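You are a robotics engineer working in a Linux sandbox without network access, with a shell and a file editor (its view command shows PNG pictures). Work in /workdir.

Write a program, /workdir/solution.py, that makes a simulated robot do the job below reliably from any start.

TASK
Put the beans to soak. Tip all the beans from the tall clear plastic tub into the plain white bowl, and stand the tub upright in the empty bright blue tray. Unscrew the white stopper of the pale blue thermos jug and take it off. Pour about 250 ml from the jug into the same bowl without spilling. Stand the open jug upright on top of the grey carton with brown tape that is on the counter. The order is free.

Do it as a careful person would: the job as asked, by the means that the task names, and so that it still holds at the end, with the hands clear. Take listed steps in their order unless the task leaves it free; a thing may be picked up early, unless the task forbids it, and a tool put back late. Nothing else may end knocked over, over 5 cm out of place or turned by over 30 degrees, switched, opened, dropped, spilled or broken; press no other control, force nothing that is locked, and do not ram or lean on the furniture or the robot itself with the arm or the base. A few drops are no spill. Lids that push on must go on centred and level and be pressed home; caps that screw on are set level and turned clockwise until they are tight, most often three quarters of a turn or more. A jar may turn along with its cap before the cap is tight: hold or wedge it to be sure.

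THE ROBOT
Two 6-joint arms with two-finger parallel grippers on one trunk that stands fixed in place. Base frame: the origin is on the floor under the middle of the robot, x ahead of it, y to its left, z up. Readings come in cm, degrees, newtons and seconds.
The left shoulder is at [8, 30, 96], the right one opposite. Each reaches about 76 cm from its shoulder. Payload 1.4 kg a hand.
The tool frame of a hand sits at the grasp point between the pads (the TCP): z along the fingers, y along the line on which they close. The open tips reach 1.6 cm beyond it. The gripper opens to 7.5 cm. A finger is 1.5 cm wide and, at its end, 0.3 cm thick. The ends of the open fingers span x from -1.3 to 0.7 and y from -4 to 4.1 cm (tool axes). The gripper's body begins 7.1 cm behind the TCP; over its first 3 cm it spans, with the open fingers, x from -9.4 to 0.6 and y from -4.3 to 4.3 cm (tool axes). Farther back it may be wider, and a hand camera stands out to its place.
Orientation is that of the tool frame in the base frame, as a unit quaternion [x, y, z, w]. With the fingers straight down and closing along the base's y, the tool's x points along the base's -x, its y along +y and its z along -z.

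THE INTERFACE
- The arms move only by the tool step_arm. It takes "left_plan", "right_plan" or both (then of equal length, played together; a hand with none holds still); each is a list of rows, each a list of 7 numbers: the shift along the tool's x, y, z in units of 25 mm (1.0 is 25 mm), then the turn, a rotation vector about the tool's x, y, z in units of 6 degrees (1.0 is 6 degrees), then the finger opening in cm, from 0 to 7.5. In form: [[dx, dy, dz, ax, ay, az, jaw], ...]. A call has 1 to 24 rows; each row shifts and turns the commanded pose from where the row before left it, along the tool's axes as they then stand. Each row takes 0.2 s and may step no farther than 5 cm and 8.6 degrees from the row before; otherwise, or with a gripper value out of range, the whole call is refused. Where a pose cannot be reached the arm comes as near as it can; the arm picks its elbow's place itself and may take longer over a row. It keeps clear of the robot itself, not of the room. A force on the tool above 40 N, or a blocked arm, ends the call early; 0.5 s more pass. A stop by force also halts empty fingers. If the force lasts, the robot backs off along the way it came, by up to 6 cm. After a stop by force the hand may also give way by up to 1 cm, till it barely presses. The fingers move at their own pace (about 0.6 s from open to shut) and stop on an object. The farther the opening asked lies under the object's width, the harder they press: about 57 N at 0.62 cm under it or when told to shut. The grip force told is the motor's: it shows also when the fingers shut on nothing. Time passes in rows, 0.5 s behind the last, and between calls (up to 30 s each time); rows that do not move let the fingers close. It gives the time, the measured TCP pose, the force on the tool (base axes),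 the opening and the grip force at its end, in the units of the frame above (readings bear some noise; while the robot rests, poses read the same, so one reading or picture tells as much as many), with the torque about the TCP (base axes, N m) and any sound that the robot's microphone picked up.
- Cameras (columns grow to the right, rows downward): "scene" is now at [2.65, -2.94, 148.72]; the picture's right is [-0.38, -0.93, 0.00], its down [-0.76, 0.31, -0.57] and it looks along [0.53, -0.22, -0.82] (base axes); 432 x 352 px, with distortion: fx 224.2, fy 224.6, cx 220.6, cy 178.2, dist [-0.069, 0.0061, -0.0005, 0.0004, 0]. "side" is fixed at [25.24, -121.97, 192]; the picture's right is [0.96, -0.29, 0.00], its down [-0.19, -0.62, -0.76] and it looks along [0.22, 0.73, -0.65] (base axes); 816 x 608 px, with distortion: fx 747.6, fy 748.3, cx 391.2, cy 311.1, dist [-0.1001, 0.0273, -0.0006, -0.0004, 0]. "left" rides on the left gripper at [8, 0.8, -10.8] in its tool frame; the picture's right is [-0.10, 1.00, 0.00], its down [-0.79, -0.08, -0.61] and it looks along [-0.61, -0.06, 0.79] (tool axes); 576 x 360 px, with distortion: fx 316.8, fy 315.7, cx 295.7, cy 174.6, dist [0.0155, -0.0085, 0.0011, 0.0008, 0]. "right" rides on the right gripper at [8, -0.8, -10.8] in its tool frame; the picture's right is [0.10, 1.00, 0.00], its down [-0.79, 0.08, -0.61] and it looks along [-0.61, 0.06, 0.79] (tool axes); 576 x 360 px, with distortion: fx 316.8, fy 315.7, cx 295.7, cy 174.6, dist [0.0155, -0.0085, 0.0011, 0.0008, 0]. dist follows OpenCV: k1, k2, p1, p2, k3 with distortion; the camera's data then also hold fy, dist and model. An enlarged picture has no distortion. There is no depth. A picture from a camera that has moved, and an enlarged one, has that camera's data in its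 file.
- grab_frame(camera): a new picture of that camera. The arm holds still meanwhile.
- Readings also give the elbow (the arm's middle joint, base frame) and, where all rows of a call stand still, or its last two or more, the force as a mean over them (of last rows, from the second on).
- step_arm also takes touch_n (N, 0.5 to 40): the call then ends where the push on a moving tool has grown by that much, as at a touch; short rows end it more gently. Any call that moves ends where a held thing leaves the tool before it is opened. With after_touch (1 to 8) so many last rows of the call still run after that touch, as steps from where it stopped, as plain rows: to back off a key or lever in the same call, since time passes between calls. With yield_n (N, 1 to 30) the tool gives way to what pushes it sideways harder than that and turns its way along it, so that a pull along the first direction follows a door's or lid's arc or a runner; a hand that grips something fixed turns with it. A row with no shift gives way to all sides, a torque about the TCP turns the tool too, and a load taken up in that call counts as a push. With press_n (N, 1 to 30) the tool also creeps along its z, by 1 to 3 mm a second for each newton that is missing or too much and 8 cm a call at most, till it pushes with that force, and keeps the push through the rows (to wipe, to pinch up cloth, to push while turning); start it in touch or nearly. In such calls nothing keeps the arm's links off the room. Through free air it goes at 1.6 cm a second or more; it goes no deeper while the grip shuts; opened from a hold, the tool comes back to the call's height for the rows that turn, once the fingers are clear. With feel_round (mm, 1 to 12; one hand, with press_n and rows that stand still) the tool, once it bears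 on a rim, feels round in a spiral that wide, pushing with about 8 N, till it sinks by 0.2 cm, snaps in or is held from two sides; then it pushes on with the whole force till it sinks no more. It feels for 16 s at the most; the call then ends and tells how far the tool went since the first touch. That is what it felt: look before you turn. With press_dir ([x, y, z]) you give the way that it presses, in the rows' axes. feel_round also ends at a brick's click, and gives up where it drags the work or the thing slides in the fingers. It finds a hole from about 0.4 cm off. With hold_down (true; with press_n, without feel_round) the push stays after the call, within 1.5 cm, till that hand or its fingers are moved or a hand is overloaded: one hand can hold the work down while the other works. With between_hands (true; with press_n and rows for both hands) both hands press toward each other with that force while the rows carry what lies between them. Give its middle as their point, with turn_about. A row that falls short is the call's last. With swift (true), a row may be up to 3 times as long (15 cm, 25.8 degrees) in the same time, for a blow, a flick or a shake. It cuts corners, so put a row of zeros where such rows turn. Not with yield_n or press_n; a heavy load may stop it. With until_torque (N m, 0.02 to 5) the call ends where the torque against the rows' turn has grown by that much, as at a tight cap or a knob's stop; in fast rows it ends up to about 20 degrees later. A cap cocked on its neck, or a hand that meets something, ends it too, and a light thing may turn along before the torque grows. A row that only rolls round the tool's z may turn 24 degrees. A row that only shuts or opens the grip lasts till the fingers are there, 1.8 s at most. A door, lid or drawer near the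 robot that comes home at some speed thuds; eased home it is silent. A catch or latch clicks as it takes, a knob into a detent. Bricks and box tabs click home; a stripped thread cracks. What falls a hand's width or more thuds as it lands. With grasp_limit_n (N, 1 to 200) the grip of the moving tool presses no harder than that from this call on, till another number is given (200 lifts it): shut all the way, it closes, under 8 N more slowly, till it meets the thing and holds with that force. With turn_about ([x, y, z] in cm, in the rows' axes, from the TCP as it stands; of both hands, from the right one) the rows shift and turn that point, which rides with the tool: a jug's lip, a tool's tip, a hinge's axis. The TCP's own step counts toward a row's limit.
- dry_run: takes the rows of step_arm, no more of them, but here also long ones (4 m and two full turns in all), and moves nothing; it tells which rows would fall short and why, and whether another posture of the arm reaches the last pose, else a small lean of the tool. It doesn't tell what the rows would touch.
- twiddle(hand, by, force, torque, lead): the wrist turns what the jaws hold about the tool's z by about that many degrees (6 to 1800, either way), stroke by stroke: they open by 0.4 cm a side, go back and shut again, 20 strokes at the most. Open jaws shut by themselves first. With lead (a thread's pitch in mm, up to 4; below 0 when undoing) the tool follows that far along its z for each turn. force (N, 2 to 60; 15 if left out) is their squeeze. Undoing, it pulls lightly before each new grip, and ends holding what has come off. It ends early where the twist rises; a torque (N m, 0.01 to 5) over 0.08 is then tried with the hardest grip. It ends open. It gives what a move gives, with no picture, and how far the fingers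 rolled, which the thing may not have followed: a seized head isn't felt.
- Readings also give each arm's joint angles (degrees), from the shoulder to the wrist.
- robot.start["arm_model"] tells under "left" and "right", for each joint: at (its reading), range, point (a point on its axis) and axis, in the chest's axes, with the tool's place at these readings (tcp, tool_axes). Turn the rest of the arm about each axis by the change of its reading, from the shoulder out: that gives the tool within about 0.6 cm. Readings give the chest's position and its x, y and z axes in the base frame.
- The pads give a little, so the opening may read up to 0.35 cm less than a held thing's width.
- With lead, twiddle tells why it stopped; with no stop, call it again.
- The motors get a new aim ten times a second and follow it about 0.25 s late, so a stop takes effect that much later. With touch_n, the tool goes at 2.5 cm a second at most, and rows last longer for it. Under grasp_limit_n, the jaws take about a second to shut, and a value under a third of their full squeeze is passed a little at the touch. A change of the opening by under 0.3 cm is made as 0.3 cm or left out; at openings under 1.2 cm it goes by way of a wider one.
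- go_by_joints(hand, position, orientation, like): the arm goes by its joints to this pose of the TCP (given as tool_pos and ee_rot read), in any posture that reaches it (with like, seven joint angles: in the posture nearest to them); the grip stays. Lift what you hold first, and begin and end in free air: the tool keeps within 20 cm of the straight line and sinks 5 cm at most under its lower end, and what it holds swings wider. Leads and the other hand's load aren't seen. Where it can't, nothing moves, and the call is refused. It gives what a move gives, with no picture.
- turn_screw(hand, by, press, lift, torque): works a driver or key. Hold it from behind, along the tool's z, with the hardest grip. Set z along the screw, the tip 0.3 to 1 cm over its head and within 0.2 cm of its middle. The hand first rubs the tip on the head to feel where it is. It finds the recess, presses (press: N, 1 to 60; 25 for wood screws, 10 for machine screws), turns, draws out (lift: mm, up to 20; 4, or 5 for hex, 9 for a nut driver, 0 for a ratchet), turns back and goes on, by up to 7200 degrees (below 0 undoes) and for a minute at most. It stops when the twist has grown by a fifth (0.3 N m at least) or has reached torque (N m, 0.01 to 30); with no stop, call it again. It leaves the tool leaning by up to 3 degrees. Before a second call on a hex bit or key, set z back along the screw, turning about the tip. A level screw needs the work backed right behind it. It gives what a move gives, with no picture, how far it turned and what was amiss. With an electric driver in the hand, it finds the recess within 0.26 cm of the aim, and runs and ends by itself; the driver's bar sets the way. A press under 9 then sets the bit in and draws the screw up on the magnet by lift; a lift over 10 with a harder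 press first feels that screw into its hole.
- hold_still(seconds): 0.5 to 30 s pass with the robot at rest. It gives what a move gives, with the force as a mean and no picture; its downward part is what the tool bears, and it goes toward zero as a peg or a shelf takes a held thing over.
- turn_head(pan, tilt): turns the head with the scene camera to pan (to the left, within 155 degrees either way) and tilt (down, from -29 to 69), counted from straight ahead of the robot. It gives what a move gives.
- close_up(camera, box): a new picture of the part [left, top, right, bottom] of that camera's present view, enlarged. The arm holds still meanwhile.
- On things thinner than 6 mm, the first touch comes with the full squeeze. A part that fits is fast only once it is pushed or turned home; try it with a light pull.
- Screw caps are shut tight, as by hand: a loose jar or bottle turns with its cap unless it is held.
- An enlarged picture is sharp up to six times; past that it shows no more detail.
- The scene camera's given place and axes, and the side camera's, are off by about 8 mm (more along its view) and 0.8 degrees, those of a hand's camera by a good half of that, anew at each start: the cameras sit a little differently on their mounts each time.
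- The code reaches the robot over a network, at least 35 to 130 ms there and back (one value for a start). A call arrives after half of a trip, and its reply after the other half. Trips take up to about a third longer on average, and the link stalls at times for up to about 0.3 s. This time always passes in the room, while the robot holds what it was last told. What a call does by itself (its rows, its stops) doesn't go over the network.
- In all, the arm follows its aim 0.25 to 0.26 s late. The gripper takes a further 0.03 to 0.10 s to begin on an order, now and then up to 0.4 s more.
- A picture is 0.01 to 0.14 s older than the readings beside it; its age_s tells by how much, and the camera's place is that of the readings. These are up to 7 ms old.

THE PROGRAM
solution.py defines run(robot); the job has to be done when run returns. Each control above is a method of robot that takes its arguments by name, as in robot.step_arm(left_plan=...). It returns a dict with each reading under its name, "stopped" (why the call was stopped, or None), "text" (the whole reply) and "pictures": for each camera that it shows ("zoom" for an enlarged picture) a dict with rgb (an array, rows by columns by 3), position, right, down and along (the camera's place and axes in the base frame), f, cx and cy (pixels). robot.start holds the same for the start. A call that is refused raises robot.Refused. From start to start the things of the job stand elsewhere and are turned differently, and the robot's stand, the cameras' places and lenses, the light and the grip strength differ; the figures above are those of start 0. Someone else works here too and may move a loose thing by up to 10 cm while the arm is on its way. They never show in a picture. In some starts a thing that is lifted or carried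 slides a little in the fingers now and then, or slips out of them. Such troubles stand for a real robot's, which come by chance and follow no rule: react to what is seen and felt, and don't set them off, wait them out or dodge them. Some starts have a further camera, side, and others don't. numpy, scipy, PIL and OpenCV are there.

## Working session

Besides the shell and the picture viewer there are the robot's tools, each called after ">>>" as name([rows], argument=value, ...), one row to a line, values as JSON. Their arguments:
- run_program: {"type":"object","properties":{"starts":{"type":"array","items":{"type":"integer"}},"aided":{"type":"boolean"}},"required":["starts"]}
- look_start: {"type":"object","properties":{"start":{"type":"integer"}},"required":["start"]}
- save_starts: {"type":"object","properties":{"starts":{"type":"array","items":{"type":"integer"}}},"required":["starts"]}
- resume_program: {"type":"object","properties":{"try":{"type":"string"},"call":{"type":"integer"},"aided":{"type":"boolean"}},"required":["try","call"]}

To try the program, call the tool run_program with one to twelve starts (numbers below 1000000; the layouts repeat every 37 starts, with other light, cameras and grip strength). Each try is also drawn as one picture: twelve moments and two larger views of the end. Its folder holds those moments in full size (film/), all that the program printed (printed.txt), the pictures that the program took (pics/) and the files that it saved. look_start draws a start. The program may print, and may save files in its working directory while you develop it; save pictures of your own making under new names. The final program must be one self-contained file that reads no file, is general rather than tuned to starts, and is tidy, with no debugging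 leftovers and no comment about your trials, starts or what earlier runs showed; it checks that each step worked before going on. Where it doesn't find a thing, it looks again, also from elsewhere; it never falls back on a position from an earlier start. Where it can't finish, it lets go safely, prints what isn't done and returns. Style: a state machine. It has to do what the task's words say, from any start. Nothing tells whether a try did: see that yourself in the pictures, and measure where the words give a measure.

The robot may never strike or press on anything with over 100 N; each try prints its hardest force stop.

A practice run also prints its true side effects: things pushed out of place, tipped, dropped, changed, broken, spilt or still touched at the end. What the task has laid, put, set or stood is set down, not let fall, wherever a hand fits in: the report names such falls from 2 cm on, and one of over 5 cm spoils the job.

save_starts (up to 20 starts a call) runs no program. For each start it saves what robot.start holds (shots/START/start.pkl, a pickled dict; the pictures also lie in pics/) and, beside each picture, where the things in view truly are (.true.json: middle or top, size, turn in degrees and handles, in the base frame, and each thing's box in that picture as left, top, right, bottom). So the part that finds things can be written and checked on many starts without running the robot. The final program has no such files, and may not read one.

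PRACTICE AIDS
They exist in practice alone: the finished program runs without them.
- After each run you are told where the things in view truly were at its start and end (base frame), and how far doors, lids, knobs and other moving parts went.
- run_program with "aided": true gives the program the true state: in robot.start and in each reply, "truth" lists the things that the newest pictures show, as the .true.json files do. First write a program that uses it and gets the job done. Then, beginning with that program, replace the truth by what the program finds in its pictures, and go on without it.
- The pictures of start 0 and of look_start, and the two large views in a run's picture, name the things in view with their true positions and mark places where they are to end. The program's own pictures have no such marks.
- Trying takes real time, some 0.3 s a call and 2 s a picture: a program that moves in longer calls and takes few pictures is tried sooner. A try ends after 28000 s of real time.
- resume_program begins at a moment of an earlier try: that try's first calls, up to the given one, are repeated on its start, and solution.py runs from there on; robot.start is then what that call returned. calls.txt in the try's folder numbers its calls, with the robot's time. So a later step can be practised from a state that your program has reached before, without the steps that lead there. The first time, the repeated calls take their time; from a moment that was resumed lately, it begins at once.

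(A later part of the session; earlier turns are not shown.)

```bash
cd /workdir && cat src/50_plans.py src/60_arm.py
```

```text
# ---------------------------------------------------------------- plans for the single steps

KNOB_GRIP, HANDLE_GRIP = KNOB_TOP - 0.4, 10.3          # heights of the TCP over the jug's foot
KNOB_JAW, HANDLE_JAW, WIDE_JAW = 6.0, 5.0, 7.5
STAND_OFF = 9.0
HEAVY = 4.0
JUG_WEIGHT, JUG_CENTRE = 12.0, (0.0, 0.0, 8.0)
TUB_WEIGHT, TUB_LIP = 1.5, (TUB_PROFILE[-1][0], 0.0, TUB_PROFILE[-1][1])
JUG_TILTS = np.arange(60.0, 121.0, 5.0)
TUB_TILTS = np.arange(35.0, 136.0, 10.0)


def reaching(grasp, rise=1.0):
    """The poses by which a hand comes to a grasp, the grasp last."""
    return backed(grasp[..., None, :, :], STAND_OFF * np.array([1.0, 0.5, 0.0]), rise * np.array([1.0, 0.0, 0.0]))


def knob_grasp(foot, yaw, pitch):
    return aim(foot + KNOB_GRIP * Z, yaw, pitch) @ shift(0.3 * Z)


def handle_grasp(holder, jug):
    """The fingers take the upright bar of the handle from the side, with the jug towards the other arm."""
    return jug @ aim((-HANDLE_REACH, 0.0, HANDLE_GRIP), 90.0 * holder.side, 12.0) @ shift(1.5 * Z)


def jug_load(jug, tool, weight=JUG_WEIGHT):
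    return Load(inverse(tool) @ jug, JUG_POINTS, weight, JUG_CENTRE)


def longest_run(fit):
    """Length and end of the longest run of True along the last axis."""
    runs = np.zeros(fit.shape, int)
    for k in range(fit.shape[-1]):
        runs[..., k] = (runs[..., k - 1] + 1) * fit[..., k]
    return runs.max(-1), runs.argmax(-1)


def hold_cost(holder, turner, at, yaw, solids):
    """How ill the jug stands there for one hand to hold and lift it, and for the other to unscrew it."""
    jug = shift(at) @ spin(Z, yaw)
    grasp = handle_grasp(holder, jug)
    cost = holder.cost(reaching(grasp), solids, HANDLE_JAW, margin=3.0, least=1.0)
    lifted = shift(scaled([1.0, 12.0], Z)) @ grasp[:, None]
    cost += holder.strain(lifted, jug_load(jug[0], grasp[0], JUG_WEIGHT + 1.0)).max(-1)
    turns = bearing(at - turner.root)[:, None] + np.arange(-60.0, 61.0, 5.0)
    fit = turner.strain(knob_grasp(at[:, None], turns, 10.0)) < 0.5
    fit &= wrap(holder.side * (turns - yaw[:, None]) - 120.0) > 0
    stroke = 5.0 * (longest_run(fit)[0] - 1)
    return cost + np.where(stroke >= 50.0, 6.0 * shortfall(stroke, 90.0), np.inf)


def plan_jug_move(holder, turner, jug, solids, bare):
    """A way to carry the jug by its knob towards a good stand: the grasp and the jug's poses."""
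    x, y, swing = grid(np.arange(COUNTER_EDGE + 9.0, 60.0, 2.5), jug.at[1] + np.arange(-35.0, 36.0, 2.5),
                       np.arange(-110.0, -59.0, 12.5))
    at = vector(x, y, COUNTER)
    yaw = bearing(at - holder.root) + holder.side * swing
    room = gap(carried(shift(at) @ spin(Z, yaw), JUG_POINTS), solids).min(-1)
    keep = (room > 2.5) & bare(at, 7.5)
    at, yaw = at[keep], yaw[keep]
    cost = hold_cost(holder, turner, at, yaw, solids) + shortfall(room[keep], 6.0) + length(at - jug.at) / 60.0
    turn = wrap(yaw - jug.yaw)
    at, turn, cost = np.vstack([at, at]), np.append(turn, turn - 360.0 * np.sign(turn)), np.tile(cost, 2)
    moves = np.maximum(np.ceil(abs(turn) / 110.0), 1.0)
    cost += 0.6 * moves + abs(turn) / 400.0
    t = np.linspace(0.0, 1.0, 11)
    hung = Load(np.eye(4), NO_LOAD.points, JUG_WEIGHT + 1.0)
    yaws, pitches = grid(bearing(jug.at - holder.root) + np.arange(-90.0, 91.0, 7.5), [20.0, 30.0])
    grasps = knob_grasp(jug.at, yaws, pitches)
    taking = holder.cost(reaching(grasps), solids + solids_of("jug", jug)[3:], KNOB_JAW)
    for k in np.argsort(cost)[:min(400, np.isfinite(cost).sum())]:
        for lead in (1.0, 2.0):
            feet = jug.at + scaled(np.minimum(lead * t, 1.0), at[k] - jug.at)
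            path = shift(feet) @ spin(Z, jug.yaw + turn[k] / moves[k] * t ** lead)
            rest = shift(feet[-1]) @ spin(Z, jug.yaw + turn[k] * np.linspace(1.0 / moves[k], 1.0, 11))
            room = gap(carried(np.concatenate([path, rest]), JUG_POINTS), solids).min(-1)
            if room.min() < min(2.5, room[0] - 0.3):
                continue
            tools = shift(2.0 * Z) @ path @ (inverse(jug.pose) @ grasps)[:, None]
            costs = taking + holder.cost(tools, solids, KNOB_JAW, hung) + holder.strain(backed(tools[:, -1], 5.0, 2.0))
            if costs.min() < 1.5:
                return grasps[np.argmin(costs)], path
    raise Setback("found no way to turn the jug's handle towards a hand")


def plan_strokes(turner, foot, solids):
    """The pitch and the first and last yaw of the strokes on the knob."""
    pitches = np.array([20.0, 15.0, 10.0])
    yaws = bearing(foot - turner.root) + np.arange(-70.0, 71.0, 4.0)
    tools = knob_grasp(foot, yaws, pitches[:, None])
    paths = np.stack([tools, backed(tools, 3.0, 1.5), backed(tools, 0.0, 3.0)], -3)
    count, end = longest_run(turner.cost(paths, solids, KNOB_JAW, margin=4.0) < 0.5)
    best = int(np.argmax(np.minimum(count, 21)))
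    if count[best] < 9:
        raise Setback("there is no room to turn the stopper")
    spare = max(count[best] - 23, 0) // 2
    return pitches[best], yaws[end[best] - count[best] + 1 + spare], yaws[end[best] - spare]


def plan_stopper_place(turner, load, solids, bare):
    """The tool pose that stands the stopper on a bare part of the counter, away from the work."""
    x, y, swing = grid(np.arange(COUNTER_EDGE + 7.0, 48.0, 4.0), turner.root[1] + np.arange(-40.0, 41.0, 4.0),
                       [-30.0, 0.0, 30.0])
    at = vector(x, y, COUNTER)
    room = gap(at + Z, solids)
    keep = (room > 6.0) & bare(at, 5.0)
    at, room = at[keep], room[keep]
    tools = aim(at, bearing(at - turner.root) + swing[keep], 33.0)
    lowest = carried(tools @ load.pose, load.points)[..., 2].min(-1)
    tools = shift(scaled(COUNTER - lowest, Z)) @ tools
    paths = backed(tools[:, None], np.array([0.0, 0.0, 4.0]), np.array([0.0, 8.0, 4.0]))
    costs = turner.cost(paths, solids, KNOB_JAW, load, margin=5.0) + 2.0 * shortfall(room, 22.0)
    return tools[cheapest(costs + abs(at[:, 1] - turner.root[1]) / 200.0, "found no place for the stopper")]


def pouring(arm, load, lip, spot, yaw, roll, tilts, solids, jaw, margin):
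    """Paths that tilt the held vessel towards each yaw with its lip over the spot, as low as is safe."""
    vessel = (shift(spot[:, None]) @ spin(Z, yaw[:, None]) @ spin(Y, tilts) @ shift(np.negative(lip))
              @ spin(Z, roll[:, None]))
    tools = load.tool_at(vessel)
    hopeful = np.isfinite(arm.strain(tools[:, len(tilts) // 2]))
    for _ in range(5):
        tools[hopeful, :, 2, 3] += np.maximum(margin - arm.clearance(tools[hopeful], solids, jaw, load), 0.0)
    return tools


def pour_options(holder, load, bowl, solids, eye):
    """Tool poses for the jug at each of JUG_TILTS, with costs; the head camera has to see into the bowl."""
    yaws = holder.side * np.arange(-180.0, -19.0, 5.0)
    spots = bowl.at + (BOWL_HEIGHT + 4.0) * Z - 2.5 * heading(yaws)
    tools = pouring(holder, load, JUG_LIP, spots, yaws, 0.0 * yaws, JUG_TILTS, solids + FURNITURE, 2.0, 3.0)
    hidden = shortfall(abs(wrap(yaws + 180.0 - bearing(eye - bowl.at))), 100.0)
    fall = carried(tools @ load.pose, np.array([JUG_LIP]))[:, JUG_TILTS >= 70.0, 0, 2].mean(-1) - spots[:, 2]
    short = np.isinf(holder.strain(tools, load)).sum(-1)
    return tools, holder.cost(tools[:, JUG_TILTS <= 95.0], solids, 2.0, load) + 6.0 * hidden + fall / 5.0 + 0.5 * short


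def carton_options(holder, load, carton, solids):
    """Tool poses that stand the jug on the carton, with costs that favour its middle."""
    u, v, swing = grid(np.arange(-6.0, 6.1, 1.5), [-1.0, 0.0, 1.0], np.arange(-130.0, -29.0, 10.0))
    at = carried(carton.pose, vector(u, v, CARTON_SIZE[2]))
    tools = load.tool_at(shift(at) @ spin(Z, bearing(at - holder.root) + holder.side * swing))
    return tools, (holder.strain(backed(tools[:, None], 0.0, np.array([0.0, 4.0])), load).max(-1)
                   + holder.cost(reaching(tools), solids + FURNITURE, HANDLE_JAW, margin=2.5)
                   + (u / 7.0) ** 2 + (v / 1.5) ** 2)


def tub_grasp(foot, yaw, pitch):
    """The fingers take the tub from the side, as low as the camera under them allows."""
    camera = -carried(aim(np.zeros(3), 0.0, pitch), hand_points(WIDE_JAW))[..., 2].min(-1)
    return aim(foot + scaled(np.maximum(camera + 1.2, 4.5), Z), yaw, pitch)


def tub_load(tub, tool, weight=TUB_WEIGHT):
    return Load(inverse(tool) @ tub, TUB_POINTS, weight, (0.0, 0.0, 3.0))


def tipping_options(arm, load, bowl, solids):
    """Paths that tip the tub over the bowl, with their costs. The tub's yaw is that of the fingers."""
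    swing, roll = grid(np.arange(-130.0, 131.0, 10.0), np.arange(-105.0, 106.0, 15.0))
    yaws = bearing(bowl.at - arm.root) + swing - roll
    spots = bowl.at + (BOWL_HEIGHT + 1.5) * Z - 1.5 * heading(yaws)
    tools = pouring(arm, load, TUB_LIP, spots, yaws, roll, TUB_TILTS, solids + FURNITURE, WIDE_JAW, 1.8)
    fall = carried(tools @ load.pose, load.points)[..., 2].min(-1)[:, TUB_TILTS >= 90.0].mean(-1) - spots[:, 2]
    return tools, arm.cost(tools, solids + FURNITURE, WIDE_JAW, load, margin=1.5) + fall / 4.0 + abs(roll) / 200.0


def tray_options(arm, load, tray, solids):
    """Paths from over the rim down to the tray's floor, with their costs. Leaning back adds reach."""
    u, v, swing, lean = grid(np.linspace(-1.0, 1.0, 11), np.linspace(-1.0, 1.0, 15), [-15.0, 0.0, 15.0],
                             [0.0, 4.0, 8.0])
    half = np.divide(TRAY_FLOOR[:2], 2) - TUB_PROFILE[0][0]
    at = carried(tray.pose, vector(u * half[0], v * half[1], TRAY_FLOOR[2]))
    wall = np.minimum((1 - abs(u)) * half[0], (1 - abs(v)) * half[1])
    leans = lean[:, None] + np.array([16.0, 6.0, 0.0])
    feet = at[:, None] + scaled(np.array([9.5, 4.0, 0.0]) + leans / 18.0, Z)
    paths = load.tool_at(shift(feet) @ spin(Z, (bearing(at - arm.root) + swing)[:, None]) @ spin(Y, -leans))
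    costs = arm.cost(paths, solids + FURNITURE, WIDE_JAW, margin=2.0, least=0.2)
    return paths, costs + 2.0 * shortfall(wall, 3.5) + (lean / 10.0) ** 2


def plan_tub_grasp(arms, tub, uses, solids):
    """The arm and the grasp that are best for taking the tub and for all its uses (option functions)."""
    options, totals = [], []
    for arm in arms:
        for pitch in (23.0, 27.0, 32.0):
            grasps = tub_grasp(tub.at, bearing(tub.at - arm.root) + np.arange(-90.0, 91.0, 7.5), pitch)
            paths = np.concatenate([reaching(grasps, 2.0), backed(grasps, 0.0, 6.0)[:, None]], 1)
            costs = arm.cost(paths, solids, WIDE_JAW, margin=4.0, least=1.0)
            load = tub_load(shift(tub.at), tub_grasp(tub.at, 0.0, pitch))
            total = costs.min() + (32.0 - pitch) / 15.0
            for use in uses:
                total += use(arm, load)[1].min() if np.isfinite(total) else 0.0
            options.append((arm, grasps[np.argmin(costs)]))
            totals.append(total)
    return options[cheapest(totals, "found no grasp on the tub")]


# ---------------------------------------------------------------- driving an arm

class Arm(Linkage):
    """Drives one arm, with poses as the head camera sees them.

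    The bias is what the arm reads beyond that. Its joints are soft, so the command leads the goal by the
    load's sag and by a trim. Under the jug that lead is so long that step_arm takes the arm for blocked and
    lets it sink, so heavy loads go by short joint moves.
    """

    def __init__(self, robot, hand):
        super().__init__(hand)
        self.robot = robot
        self.bias = np.zeros(3)
        self.read(robot.start)
        self.command = self.goal = self.pose
        self.trim = np.zeros(6)
        self.load = NO_LOAD
        self.jaw = WIDE_JAW
        self.home = aim((15.0, 62.0 * self.side, 112.0), 72.0 * self.side, 30.0)

    def read(self, reply):
        self.pose = shift(reply[f"{self.hand}_tool_pos"] - self.bias)
        self.pose[:3, :3] = Rotation.from_quat(reply[f"{self.hand}_ee_rot"]).as_matrix()
        self.opening = reply[f"{self.hand}_opening"]
        if reply.get("stopped"):
            self.command = self.goal = self.pose
            raise Setback(f"the {self.hand} arm was {reply['stopped']}")

    @property
    def held(self):
        """The pose of what the hand holds."""
        return self.pose @ self.load.pose

    @property
    def parked(self):
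        return length(origin(self.goal) - origin(self.home)) < 1.0

    def correct(self, offset):
        """Take note that the hand is truly that far from where it was thought to be."""
        self.bias, self.root = self.bias - offset, self.root + offset
        self.pose, self.goal, self.command = shift(offset) @ np.stack([self.pose, self.goal, self.command])

    def lead(self, goals, share):
        """The joint angles to command for the goals, bearing that share of the load's weight."""
        q = self.solve(goals)
        return np.clip(q + self.load.weight * share * self.sag(q, self.load) + self.trim, JOINT_LOW, JOINT_HIGH)

    def hop(self, goal, share=1.0):
        """A short move by the joints. It also sets the command anew, which rows can only shift."""
        q = self.lead(goal, share)
        command = self.place(q)[0]
        try:
            reply = self.robot.go_by_joints(hand=self.hand, position=(origin(command) + self.bias).tolist(),
                                            orientation=Rotation.from_matrix(command[:3, :3]).as_quat().tolist(),
                                            like=np.insert(q, 2, 0.0).tolist())
        except self.robot.Refused as refusal:
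            raise Setback(f"the {self.hand} arm cannot go there: {refusal}") from None
        self.command, self.goal = command, goal
        self.read(reply)

    def play(self, rows, **options):
        for first in range(0, len(rows), 24):
            self.read(self.robot.step_arm(**{f"{self.hand}_plan": rows[first:first + 24]}, **options))

    def follow(self, goals):
        """Go through the goals, one a row or one a hop."""
        if self.load.weight > HEAVY:
            for goal in goals:
                self.hop(goal)
            return
        rows = []
        for target in self.place(self.lead(np.asarray(goals), 1.0))[0]:
            for pose in blend(self.command, target, fractions(steps_between(self.command, target, 4.8, 8.4))):
                step = inverse(self.command) @ pose
                rows.append([float(v) for v in (*origin(step) / 2.5, *rotvec(step) / 6.0, self.jaw)])
                self.command = pose
        self.goal = goals[-1]
        self.play(rows)

    def glide(self, goal, cm=1.5, deg=4.0):
        self.follow(blend(self.goal, goal, fractions(steps_between(self.goal, goal, cm, deg))))

    def unfold(self):
        """Leave the start for home by a way that rises before it turns, as the things are not known yet."""
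        at = origin(self.pose)
        top = aim((at[0], at[1], 119.0), bearing(at - self.root), 35.0)
        raised = shift(max(COUNTER + 8.5 - at[2], 0.1) * Z) @ self.pose
        self.follow(np.concatenate([blend(self.pose, raised, fractions(3)), blend(raised, top, fractions(12)),
                                    self.sweep(top, shift(7.0 * Z) @ self.home, 14), [self.home]]))

    def travel(self, goal, solids):
        path = self.route(self.goal, goal, solids + FURNITURE, self.jaw, self.load)
        self.follow(path if 0.0 < self.load.weight <= HEAVY else path[::-2][::-1])

    def settle(self, within=0.3, tries=3):
        """Trim the command until the tool rests at its goal."""
        for attempt in range(tries):
            miss = inverse(self.pose) @ self.goal
            if length(origin(miss)) < within and length(rotvec(miss)) < 5.0 * within:
                return
            if length(origin(miss)) < 3.0 or attempt:
                self.trim = np.clip(self.trim + 0.8 * (self.solve(self.goal) - self.solve(self.pose)), -2.5, 2.5)
            self.hop(self.goal)

    def relax(self, times=1):
        """Stop pushing against what the hand holds or touches."""
        self.trim = np.zeros(6)
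        for _ in range(times):
            self.hop(self.pose)

    def set_jaw(self, jaw, squeeze=200):
        self.jaw = jaw
        self.play([[0.0] * 6 + [jaw]] * 3, grasp_limit_n=squeeze)

    def lift(self, load, rise):
        """Take up a heavy load and raise it. Its weight is found from how far the arm stays behind."""
        self.load = load
        goal = shift(rise * Z) @ self.goal
        for pose, share in zip(blend(self.goal, goal, fractions(5)), fractions(5)):
            self.hop(pose, share)
        give = np.radians(self.sag(self.solve(goal), load)) ** 2 @ STIFFNESS * 100.0
        for _ in range(5):
            wanted, reached = carried(np.stack([goal, self.pose]) @ load.pose, np.array([load.centre]))[:, 0, 2]
            if abs(wanted - reached) < 0.6:
                break
            load.weight = float(np.clip(load.weight + 0.8 * (wanted - reached) / give, 5.0, 15.0))
            self.hop(goal)

    def land(self, goal):
        """Lower the load on to what is under the goal, and take the hand's push and pull off it."""
        self.glide(shift(1.5 * Z) @ goal, 2.0)
        self.settle(0.5, 2)
        if self.load.weight > HEAVY:
            for share in 1.0 - fractions(10):
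                self.hop(shift(1.5 * share * Z) @ goal, share)
        else:
            for depth in (0.5, 1.3, 2.1, 2.9, 3.7):
                self.glide(shift(-depth * Z) @ goal, 0.4)
                if origin(self.pose)[2] - origin(self.goal)[2] > 1.2:
                    break
        self.load = replace(self.load, weight=0.0)
        self.relax(2)

    def release(self, jaw):
        self.load = NO_LOAD
        self.set_jaw(jaw)
```

```bash
cd /workdir && cat src/70_view.py src/72_models.py src/74_eyes.py
```

```text
# ---------------------------------------------------------------- pictures, and fitting outlines to them

class View:
    """A picture with its camera."""

    def __init__(self, picture, mount=np.eye(4)):
        self.rgb = np.asarray(picture["rgb"], np.float32)
        self.pose = shift(picture["position"])
        self.pose[:3, :3] = np.transpose([picture[name] for name in ("right", "down", "along")])
        self.pose = self.pose @ mount
        self.eye = origin(self.pose)
        self.focal = np.array([picture["f"], picture.get("fy", picture["f"])])
        self.centre = np.array([picture["cx"], picture["cy"]])
        self.bend = picture.get("dist", (0.0, 0.0))[:2]
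        self.size = np.array(self.rgb.shape[1::-1])
        self.fields = {}

    def pixels(self, points):
        local = (points - self.eye) @ self.pose[:3, :3]
        flat = local[..., :2] / np.maximum(local[..., 2:], 0.1)
        square = np.minimum(dot(flat, flat), 3.0)
        return self.centre + self.focal * scaled(1.0 + square * (self.bend[0] + square * self.bend[1]), flat)

    def shows(self, points, margin=0.0):
        pixels = self.pixels(points)
        return ((pixels >= margin) & (pixels <= self.size - 1 - margin)).all(-1)

    def read(self, image, pixels):
        """The image's values at the pixels; zero outside it."""
        rows = pixels.reshape(-1, pixels.shape[-2], 2).astype(np.float32)
        values = [cv2.remap(image, rows[k:k + 30000], None, cv2.INTER_LINEAR) for k in range(0, len(rows), 30000)]
        return np.concatenate(values).reshape(pixels.shape[:-1] + image.shape[2:])

    def edges(self, blur):
        """Thin edges as vectors at twice the angle of their normals, blurred; about 1 long on a clear edge."""
        if not self.fields:
            tone = cv2.GaussianBlur(np.log(self.rgb + 25.0), (0, 0), 1.0)
            down, right = np.gradient(tone, axis=(0, 1))
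            field = ((right + 1j * down) ** 2).sum(-1)
            power, normal = abs(field).astype(np.float32), np.exp(0.5j * np.angle(field))
            here = np.dstack(np.meshgrid(*map(np.arange, self.size)))
            step = np.dstack([normal.real, normal.imag])
            crest = power >= np.maximum(self.read(power, here + step), self.read(power, here - step))
            field *= crest / (power + 0.02 ** 2)
            self.fields[0.0] = np.dstack([field.real, field.imag]).astype(np.float32)
        if blur not in self.fields:
            self.fields[blur] = cv2.GaussianBlur(self.fields[0.0], (0, 0), blur) * 2.5 * blur
        return self.fields[blur]

    def eye_of(self, pose):
        """Where the camera is in the frame of a thing at that pose."""
        return carried(inverse(pose), self.eye[None])[0]

    def match(self, poses, outline, blur):
        """For each pose, the share of the outline that lies on edges of the picture."""
        starts, ends = (self.pixels(carried(poses, outline[:, k])) for k in (0, 1))
        right, down = np.moveaxis(ends - starts, -1, 0)
        field = self.read(self.edges(blur), (starts + ends) / 2)
        agreement = (field[..., 0] * (down ** 2 - right ** 2) - 2.0 * field[..., 1] * right * down)
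        return np.clip(agreement / (right ** 2 + down ** 2 + 1e-9), -0.2, 1.0).mean(-1)

    def fit(self, model, pose, spread, pivot=(0.0, 0.0, 0.0)):
        """The pose near the given one at which the model's outline matches best, and that match.

        The spread says how far to search: three shifts, then three turns about the pivot, in the model's axes.
        """
        def posed(steps):
            return pose @ shift(pivot + steps[..., :3]) @ twist(steps[..., 3:]) @ shift(np.negative(pivot))

        spread, dice = np.asarray(spread, float), np.random.default_rng(0)
        reach = self.focal[0] * spread[:3].max() / length(carried(pose, np.array([pivot]))[0] - self.eye)
        trials = dice.uniform(-1.0, 1.0, (4000, 6)) * [1.0, 1.0, 1.0, 0.5, 0.5, 0.5]
        best = np.zeros((1, 6))
        for blur in np.geomspace(max(reach / 9.0, 1.5), 1.2, 6).round(1).repeat(2):
            outline = model(self.eye_of(posed(best[0] * spread)))
            scores = self.match(posed(trials * spread), outline, blur) - 0.01 * dot(trials, trials)
            best = trials[np.argsort(-scores)[:40]]
            parents = best[dice.integers(40, size=(3, 600))]
            trials = parents[0] + 0.6 * (parents[1] - parents[2]) + dice.normal(size=(600, 6)) * blur / reach / 2.0
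            trials = np.vstack([best, np.clip(trials, -1.2, 1.2)])
        pose = posed(best[0] * spread)
        return pose, float(self.match(pose[None], outline, 1.5)[0])


# Outlines are short strokes (n x 2 ends x 3) in a thing's own frame, as seen from an eye in that frame.

def strokes(corners, spacing):
    """Strokes of about that length along a line through the corners."""
    corners = np.asarray(corners, float)
    way = np.append(0.0, np.cumsum(length(np.diff(corners, axis=0))))
    marks = np.linspace(0.0, way[-1], max(round(way[-1] / spacing), 1) + 1)
    points = np.transpose([np.interp(marks, way, axis) for axis in corners.T])
    return np.stack([points[:-1], points[1:]], 1)


def hoop(radius, height, spacing):
    return strokes(ring(radius, height, 48)[np.arange(-1, 48)], spacing)


def flanks(profile, eye, spacing):
    """Where the sight lines graze a round thing."""
    found = [np.zeros((0, 2, 3))]
    for (r0, h0), (r1, h1) in zip(profile, profile[1:]):
        cosine = (r0 + (r1 - r0) / (h1 - h0) * (eye[2] - h0)) / length(eye[:2])
        for side in (-1.0, 1.0) if abs(cosine) < 1.0 else ():
            out = heading(bearing(eye) + side * math.degrees(math.acos(cosine)))
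            found.append(strokes([r0 * out + h0 * Z, r1 * out + h1 * Z], spacing))
    return np.concatenate(found)


def tube(corners, radius, eye, spacing):
    core = strokes(corners, spacing)
    across = np.cross(core[:, 1] - core[:, 0], core[:, 0] - eye)
    across = scaled(radius / length(across), across)[:, None]
    return np.concatenate([core + across, core - across])


def unhidden(outline, profile, eye):
    """The strokes that the round thing with this profile does not hide."""
    middles = outline.mean(1)
    rays = scaled(1.0 / length(eye - middles), eye - middles)
    probes = middles[:, None] + scaled(np.geomspace(0.5, 22.0, 24), rays[:, None])
    radii, heights = np.transpose(profile)
    return outline[(length(probes[..., :2]) > np.interp(probes[..., 2], heights, radii, 0.0, 0.0) - 0.12).all(-1)]


FINGER = [(-4.03, 3.75, -3.54), (-1.45, 3.75, 0.42), (-0.3, 3.75, 1.53), (0.71, 3.75, 1.38), (0.71, 4.0, 1.28),
          (0.71, 4.46, -1.32), (0.71, 5.49, -3.74)]
JUG_SHAPE = [(6.5, 1.05), (6.5, 16.7), (5.6, 18.2), (4.7, 18.8), (4.6, 19.5), (3.15, 21.2), (3.15, 24.2)]
KNOB_SHAPE = [(1.6, 24.2), (1.6, 24.6), (1.9, 25.9), (1.3, 26.35)]
SPOUT = [(2.4, 2.05), (3.55, 0.7), (3.8, 0.0), (3.55, -0.7), (2.4, -2.05)]
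HANDLE = [(-6.5, 0.0, 16.55), (-10.6, 0.0, 16.2), (-11.65, 0.0, 14.8), (-11.65, 0.0, 7.7), (-10.8, 0.0, 6.4),
          (-6.5, 0.0, 4.0)]


def fingers_outline(eye):
    finger = strokes(FINGER, 0.3)
    return np.concatenate([finger, finger * (1.0, -1.0, 1.0)])


def neck_outline(eye, spacing):
    (radius, low), (_, high) = JUG_SHAPE[-2:]
    rim = np.vstack([radius * heading(np.arange(45.0, 316.0, 10.0)), vector(*np.transpose(SPOUT[::-1]), 0.0)])
    turn = wrap(bearing(rim - eye) - bearing(-eye))
    parts = [strokes(np.vstack([rim, rim[:1]]) + z * Z, spacing) for z in (low, high)]
    parts += [strokes([rim[k] + low * Z, rim[k] + high * Z], spacing / 2) for k in (turn.argmin(), turn.argmax())]
    return np.concatenate(parts)


def knob_outline(eye, spacing):
    parts = [flanks(KNOB_SHAPE, eye, spacing / 2), hoop(*KNOB_SHAPE[2], spacing), hoop(*KNOB_SHAPE[3], spacing)]
    return unhidden(np.concatenate(parts + [neck_outline(eye, spacing)]), JUG_SHAPE + KNOB_SHAPE, eye)


def top_outline(eye):
    return np.concatenate([knob_outline(eye, 0.35), unhidden(flanks(JUG_SHAPE[1:-1], eye, 0.5), JUG_SHAPE, eye)])


def handle_outline(eye):
    parts = [tube(HANDLE, HANDLE_RADIUS, eye, 0.4), flanks(JUG_SHAPE[:2], eye, 0.6)]
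    return unhidden(np.concatenate(parts), JUG_SHAPE, eye)


def body_outline(eye):
    return unhidden(np.concatenate([flanks(JUG_SHAPE[:-1], eye, 0.8), hoop(*JUG_SHAPE[0], 0.8)]), JUG_SHAPE, eye)


def bare_jug_outline(eye):
    return np.concatenate([body_outline(eye), knob_outline(eye, 0.8)])


def jug_outline(eye):
    return np.concatenate([bare_jug_outline(eye), unhidden(tube(HANDLE, HANDLE_RADIUS, eye, 0.8), JUG_SHAPE, eye)])


def open_jug_outline(eye):
    mouth = np.vstack([2.55 * heading(np.arange(45.0, 316.0, 10.0)), 0.83 * vector(*np.transpose(SPOUT[::-1]), 0.0)])
    mouth = strokes(np.vstack([mouth, mouth[:1]]) + JUG_LIP[2] * Z, 0.5)
    return np.concatenate([body_outline(eye), unhidden(np.concatenate([neck_outline(eye, 0.5), mouth]), JUG_SHAPE, eye)])


def tub_outline(eye):
    foot = unhidden(hoop(*TUB_PROFILE[0], 0.6), TUB_PROFILE, eye)
    return np.concatenate([flanks(TUB_PROFILE, eye, 0.4), hoop(*TUB_PROFILE[-1], 0.5), foot])


def bowl_outline(eye):
    return hoop(BOWL_RADIUS, BOWL_HEIGHT, 0.6)


def corners(size, height):
    return vector([1.0, -1.0, -1.0, 1.0, 1.0], [1.0, 1.0, -1.0, -1.0, 1.0], 0.0) * size / 2 + height * Z


def carton_outline(eye):
    top, foot = corners(CARTON_SIZE, CARTON_SIZE[2]), corners(CARTON_SIZE, 0.0)
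    lines = [top] + [[top[0] * (1, 0, 1) + side * TAPE_WIDTH * Y, top[1] * (1, 0, 1) + side * TAPE_WIDTH * Y]
                     for side in (-0.5, 0.5)]
    for k in range(4):
        middle = (foot[k] + foot[k + 1]) / 2
        if dot(eye - middle, middle) > 0:
            lines.append([top[k], foot[k], foot[k + 1], top[k + 1]])
    return np.concatenate([strokes(line, 1.2) for line in lines])


def tray_outline(eye):
    rims = [corners(np.add(TRAY_SIZE, grown), height) for grown, height in ((0.3, 7.1), (-2.1, 7.4))]
    return np.concatenate([strokes([0.9 * a + 0.1 * b, 0.1 * a + 0.9 * b], 1.0)
                           for rim in rims for a, b in zip(rim, rim[1:])])


@dataclass
class Part:
    """An outline to be fitted, the point that it is turned about, and the least match that counts."""
    outline: callable
    middle: np.ndarray
    least_match: float


@dataclass
class Look(Part):
    """How a whole thing looks: its size, and where it has which colour (a round thing with x towards the eye)."""
    reach: float
    patches: dict
    boxy: bool = False


PARTS = {"knob": Part(top_outline, 24.0 * Z, 0.27),
         "handle": Part(handle_outline, vector(-HANDLE_REACH, 0.0, 11.0), 0.27),
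         "tub": Part(tub_outline, 5.5 * Z, 0.2)}
LOOKS = {
    "jug": Look(jug_outline, 13.0 * Z, 0.4, 19.0,
                {"pale blue": vector(*grid([5.0], [-4.0, 0.0, 4.0], [4.0, 9.0, 14.0, 18.0]))}),
    "bowl": Look(bowl_outline, BOWL_HEIGHT * Z, 0.6, 14.0, {"white": ring(7.8, BOWL_HEIGHT)}),
    "tray": Look(tray_outline, 7.0 * Z, 0.6, 24.0,
                 {"bright blue": vector(*grid([-10.0, 0.0, 10.0], [-14.0, -5.0, 5.0, 14.0], [7.5]))}, True),
    "carton": Look(carton_outline, 8.0 * Z, 0.42, 20.0,
                   {"tape": vector(np.linspace(-11.0, 11.0, 9), 0.0, 9.0),
                    "light grey": vector(*grid([-10.0, -6.0, 6.0, 10.0], [-5.0, 5.0], [9.0]))}, True),
    "tub": Look(tub_outline, 5.5 * Z, 0.55, 11.0, {"milky": vector(*grid([2.5], [-1.7, 0.0, 1.7], [2.0, 6.0, 10.0]))}),
}
OPEN_JUG = replace(LOOKS["jug"], outline=open_jug_outline, least_match=0.45)

# log(blue / red), log(green / red) and log(brightness), and how far each may be off
COLOURS = {
    "pale blue": ((0.16, 0.13, 5.1), (0.1, 0.09, 0.5)),
    "white": ((0.0, 0.0, 5.5), (0.09, 0.08, 0.25)),
    "bright blue": ((0.78, 0.49, 5.0), (0.25, 0.18, 0.6)),
    "tape": ((-0.75, -0.19, 4.9), (0.22, 0.1, 0.4)),
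    "light grey": ((0.02, 0.03, 5.35), (0.09, 0.08, 0.35)),
    "milky": ((-0.05, -0.04, 4.85), (0.12, 0.1, 0.3)),
    "counter": ((-0.43, -0.41, 4.5), (0.2, 0.18, 0.7)),
}


def likeness(view, colour):
    """How much each pixel is like the colour, from 0 to 1."""
    red, green, blue = np.moveaxis(np.log(cv2.GaussianBlur(view.rgb, (0, 0), 0.8) + 5.0), -1, 0)
    tones = np.dstack([blue - red, green - red, (red + green + blue) / 3.0])
    middle, spread = COLOURS[colour]
    return np.exp(-0.5 * length((tones - middle) / spread) ** 2).astype(np.float32)


def candidates(view, look, places):
    """Poses at the places where the wide picture looks most like the thing, the best first."""
    if look.boxy:
        poses = (shift(places[:, None]) @ spin(Z, np.arange(0.0, 180.0, 10.0))).reshape(-1, 4, 4)
    else:
        poses = shift(places) @ spin(Z, bearing(view.eye - places))
    scores = np.mean([view.read(likeness(view, colour), view.pixels(carried(poses, points))).mean(-1)
                      for colour, points in look.patches.items()], 0)
    keep = np.argsort(-scores)[:2500]
    poses, scores = poses[keep], scores[keep]
    eye = vector(0.0 if look.boxy else 50.0, 0.0, view.eye[2] - COUNTER)
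    scores *= 0.15 + view.match(poses, look.outline(eye), 2.0)
    for _ in range(3):
        if scores.max() > 0.08:
            best = poses[np.argmax(scores)]
            scores[length(origin(poses) - origin(best)) < 8.0] = 0.0
            yield best


class Eyes:
    """Finds things with the head camera, and steers the hands by their own cameras."""

    def __init__(self, robot):
        self.robot = robot
        self.mounts = {camera: np.eye(4) for camera in ("scene", "left", "right")}
        self.wide = View(robot.start["pictures"]["scene"])
        self.looks = dict(LOOKS)
        self.floor_plan = None

    def take(self, camera):
        return View(self.robot.grab_frame(camera=camera)["pictures"][camera], self.mounts[camera])

    def remount(self, camera, view, correction):
        """From now on, move the camera as the correction moves this view."""
        self.mounts[camera] = self.mounts[camera] @ inverse(view.pose) @ correction @ view.pose

    def calibrate(self, arm):
        """Find how a hand's camera sits on its mount, from the open fingers that it sees."""
        view = View(self.robot.start["pictures"][arm.hand])
        seen, match = view.fit(fingers_outline, arm.pose, (1.2, 1.2, 1.2, 0.0, 0.0, 0.0))
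        if match > 0.35:
            self.remount(arm.hand, view, arm.pose @ inverse(seen))

    def level(self, feet):
        """Correct the head camera by the feet of things that all stand on the counter; gives the correction."""
        eye, along = self.wide.eye, self.wide.pose[:3, 2]
        doubt = np.array([0.014, 0.014, 0.9])
        slopes = doubt * vector(feet[:, 1] - eye[1], eye[0] - feet[:, 0], along[2])
        fix = doubt * np.linalg.solve(slopes.T @ slopes + 0.4 ** 2 * np.eye(3), slopes.T @ (COUNTER - feet[:, 2]))
        correction = shift(eye + fix[2] * along) @ twist(np.degrees([fix[0], fix[1], 0.0])) @ shift(-eye)
        self.remount("scene", self.wide, correction)
        self.glance()
        return correction

    def glance(self):
        self.wide = self.take("scene")

    def face(self, point):
        way = point - self.wide.eye
        self.robot.turn_head(pan=float(bearing(way)), tilt=min(math.degrees(math.atan2(-way[2], length(way[:2]))), 65.0))
        self.glance()

    def close_up(self, point, reach):
        """An enlarged picture of what lies within that reach of the point."""
        if not self.wide.shows(point, 0.8 * reach * self.wide.focal[0] / length(point - self.wide.eye)):
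            self.face(point)
        rim = point + reach * np.vstack([self.wide.pose[:3, :2].T, -self.wide.pose[:3, :2].T])
        pixels = np.clip(self.wide.pixels(rim), 0, self.wide.size - 1)
        reply = self.robot.close_up(camera="scene", box=[int(v) for v in (*pixels.min(0), *pixels.max(0))])
        return View(reply["pictures"]["zoom"], self.mounts["scene"])

    def inspect(self, name, pose, spread, turned=True):
        """The pose of a thing that is near the given one, from a close look, and how much it beats the least match."""
        look = self.looks[name]
        view = self.close_up(placed(pose, look.middle), look.reach)
        if not turned:
            pose = view.fit(bare_jug_outline, pose, spread, look.middle)[0] @ spin(Z, np.arange(0.0, 360.0, 4.0))
            outlines = [jug_outline(view.eye_of(p)) for p in pose]
            pose = pose[np.argmax([(view.match(p[None], o, 2.0)[0] - 0.25) * len(o) for p, o in zip(pose, outlines)])]
        pose, match = view.fit(look.outline, pose, spread, look.middle)
        return pose, match - look.least_match

    def search(self, name, places):
        """The pose of a thing that stands near one of the places. Looks again, with the head turned, if need be."""
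        for offset in (None, 0.0, 35.0, -35.0):
            if offset is None:
                self.glance()
            else:
                self.face(places.mean(0) + offset * Y)
            fits = [self.inspect(name, guess, (4.0, 4.0, 3.0, 2.0, 2.0, 8.0), name != "jug")
                    for guess in list(candidates(self.wide, self.looks[name], places))]
            pose, surplus = max(fits, key=lambda fit: fit[1], default=(None, -1.0))
            if surplus > 0:
                return pose
        raise Setback(f"the {name} is not to be seen")

    def standing(self, name, pose, floor=COUNTER):
        """The thing seen at that pose, moved along the line of sight until it stands on the floor."""
        middle = self.looks[name].middle
        ray = placed(pose, middle) - self.wide.eye
        at = self.wide.eye + ray * (floor + middle[2] - self.wide.eye[2]) / ray[2] - middle
        return Thing(at, float(bearing(pose[:3, 0])))

    def chart(self, things):
        """Note where the counter is bare, or covered only by the known things."""
        mask = (likeness(self.wide, "counter") > 0.1).astype(np.uint8)
        for name, thing in things.items():
            for x, y, low, high, radius, hx, hy, yaw in solids_of(name, thing):
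                box = carried(shift((x, y, 0.0)) @ spin(Z, math.degrees(yaw)), corners((2 * hx, 2 * hy, 0.0), 0.0))
                points = box[:, None] + np.vstack([ring(radius + 1.5, low), ring(radius + 1.5, high)])
                cv2.fillConvexPoly(mask, cv2.convexHull(self.wide.pixels(points.reshape(-1, 3)).astype(np.int32)), 1)
        self.floor_plan = self.wide, cv2.medianBlur(mask, 5).astype(np.float32)

    def bare(self, places, radius):
        view, mask = self.floor_plan
        probes = places[:, None] + np.vstack([ring(radius, 0.0), ring(radius / 2, 0.0, 5)])
        return view.read(mask, view.pixels(probes)).min(-1) > 0.5

    def sight(self, arm, part, pose, reach):
        """The pose at which the hand's camera sees the part of a thing that is expected at the given pose."""
        view = self.take(arm.hand)
        view.eye -= arm.bias
        seen, match = view.fit(part.outline, pose, (reach, reach, reach, 7.0, 7.0, 6.0), part.middle)
        if match < part.least_match:
            raise Setback(f"the {arm.hand} hand does not see what it reaches for")
        return seen
```

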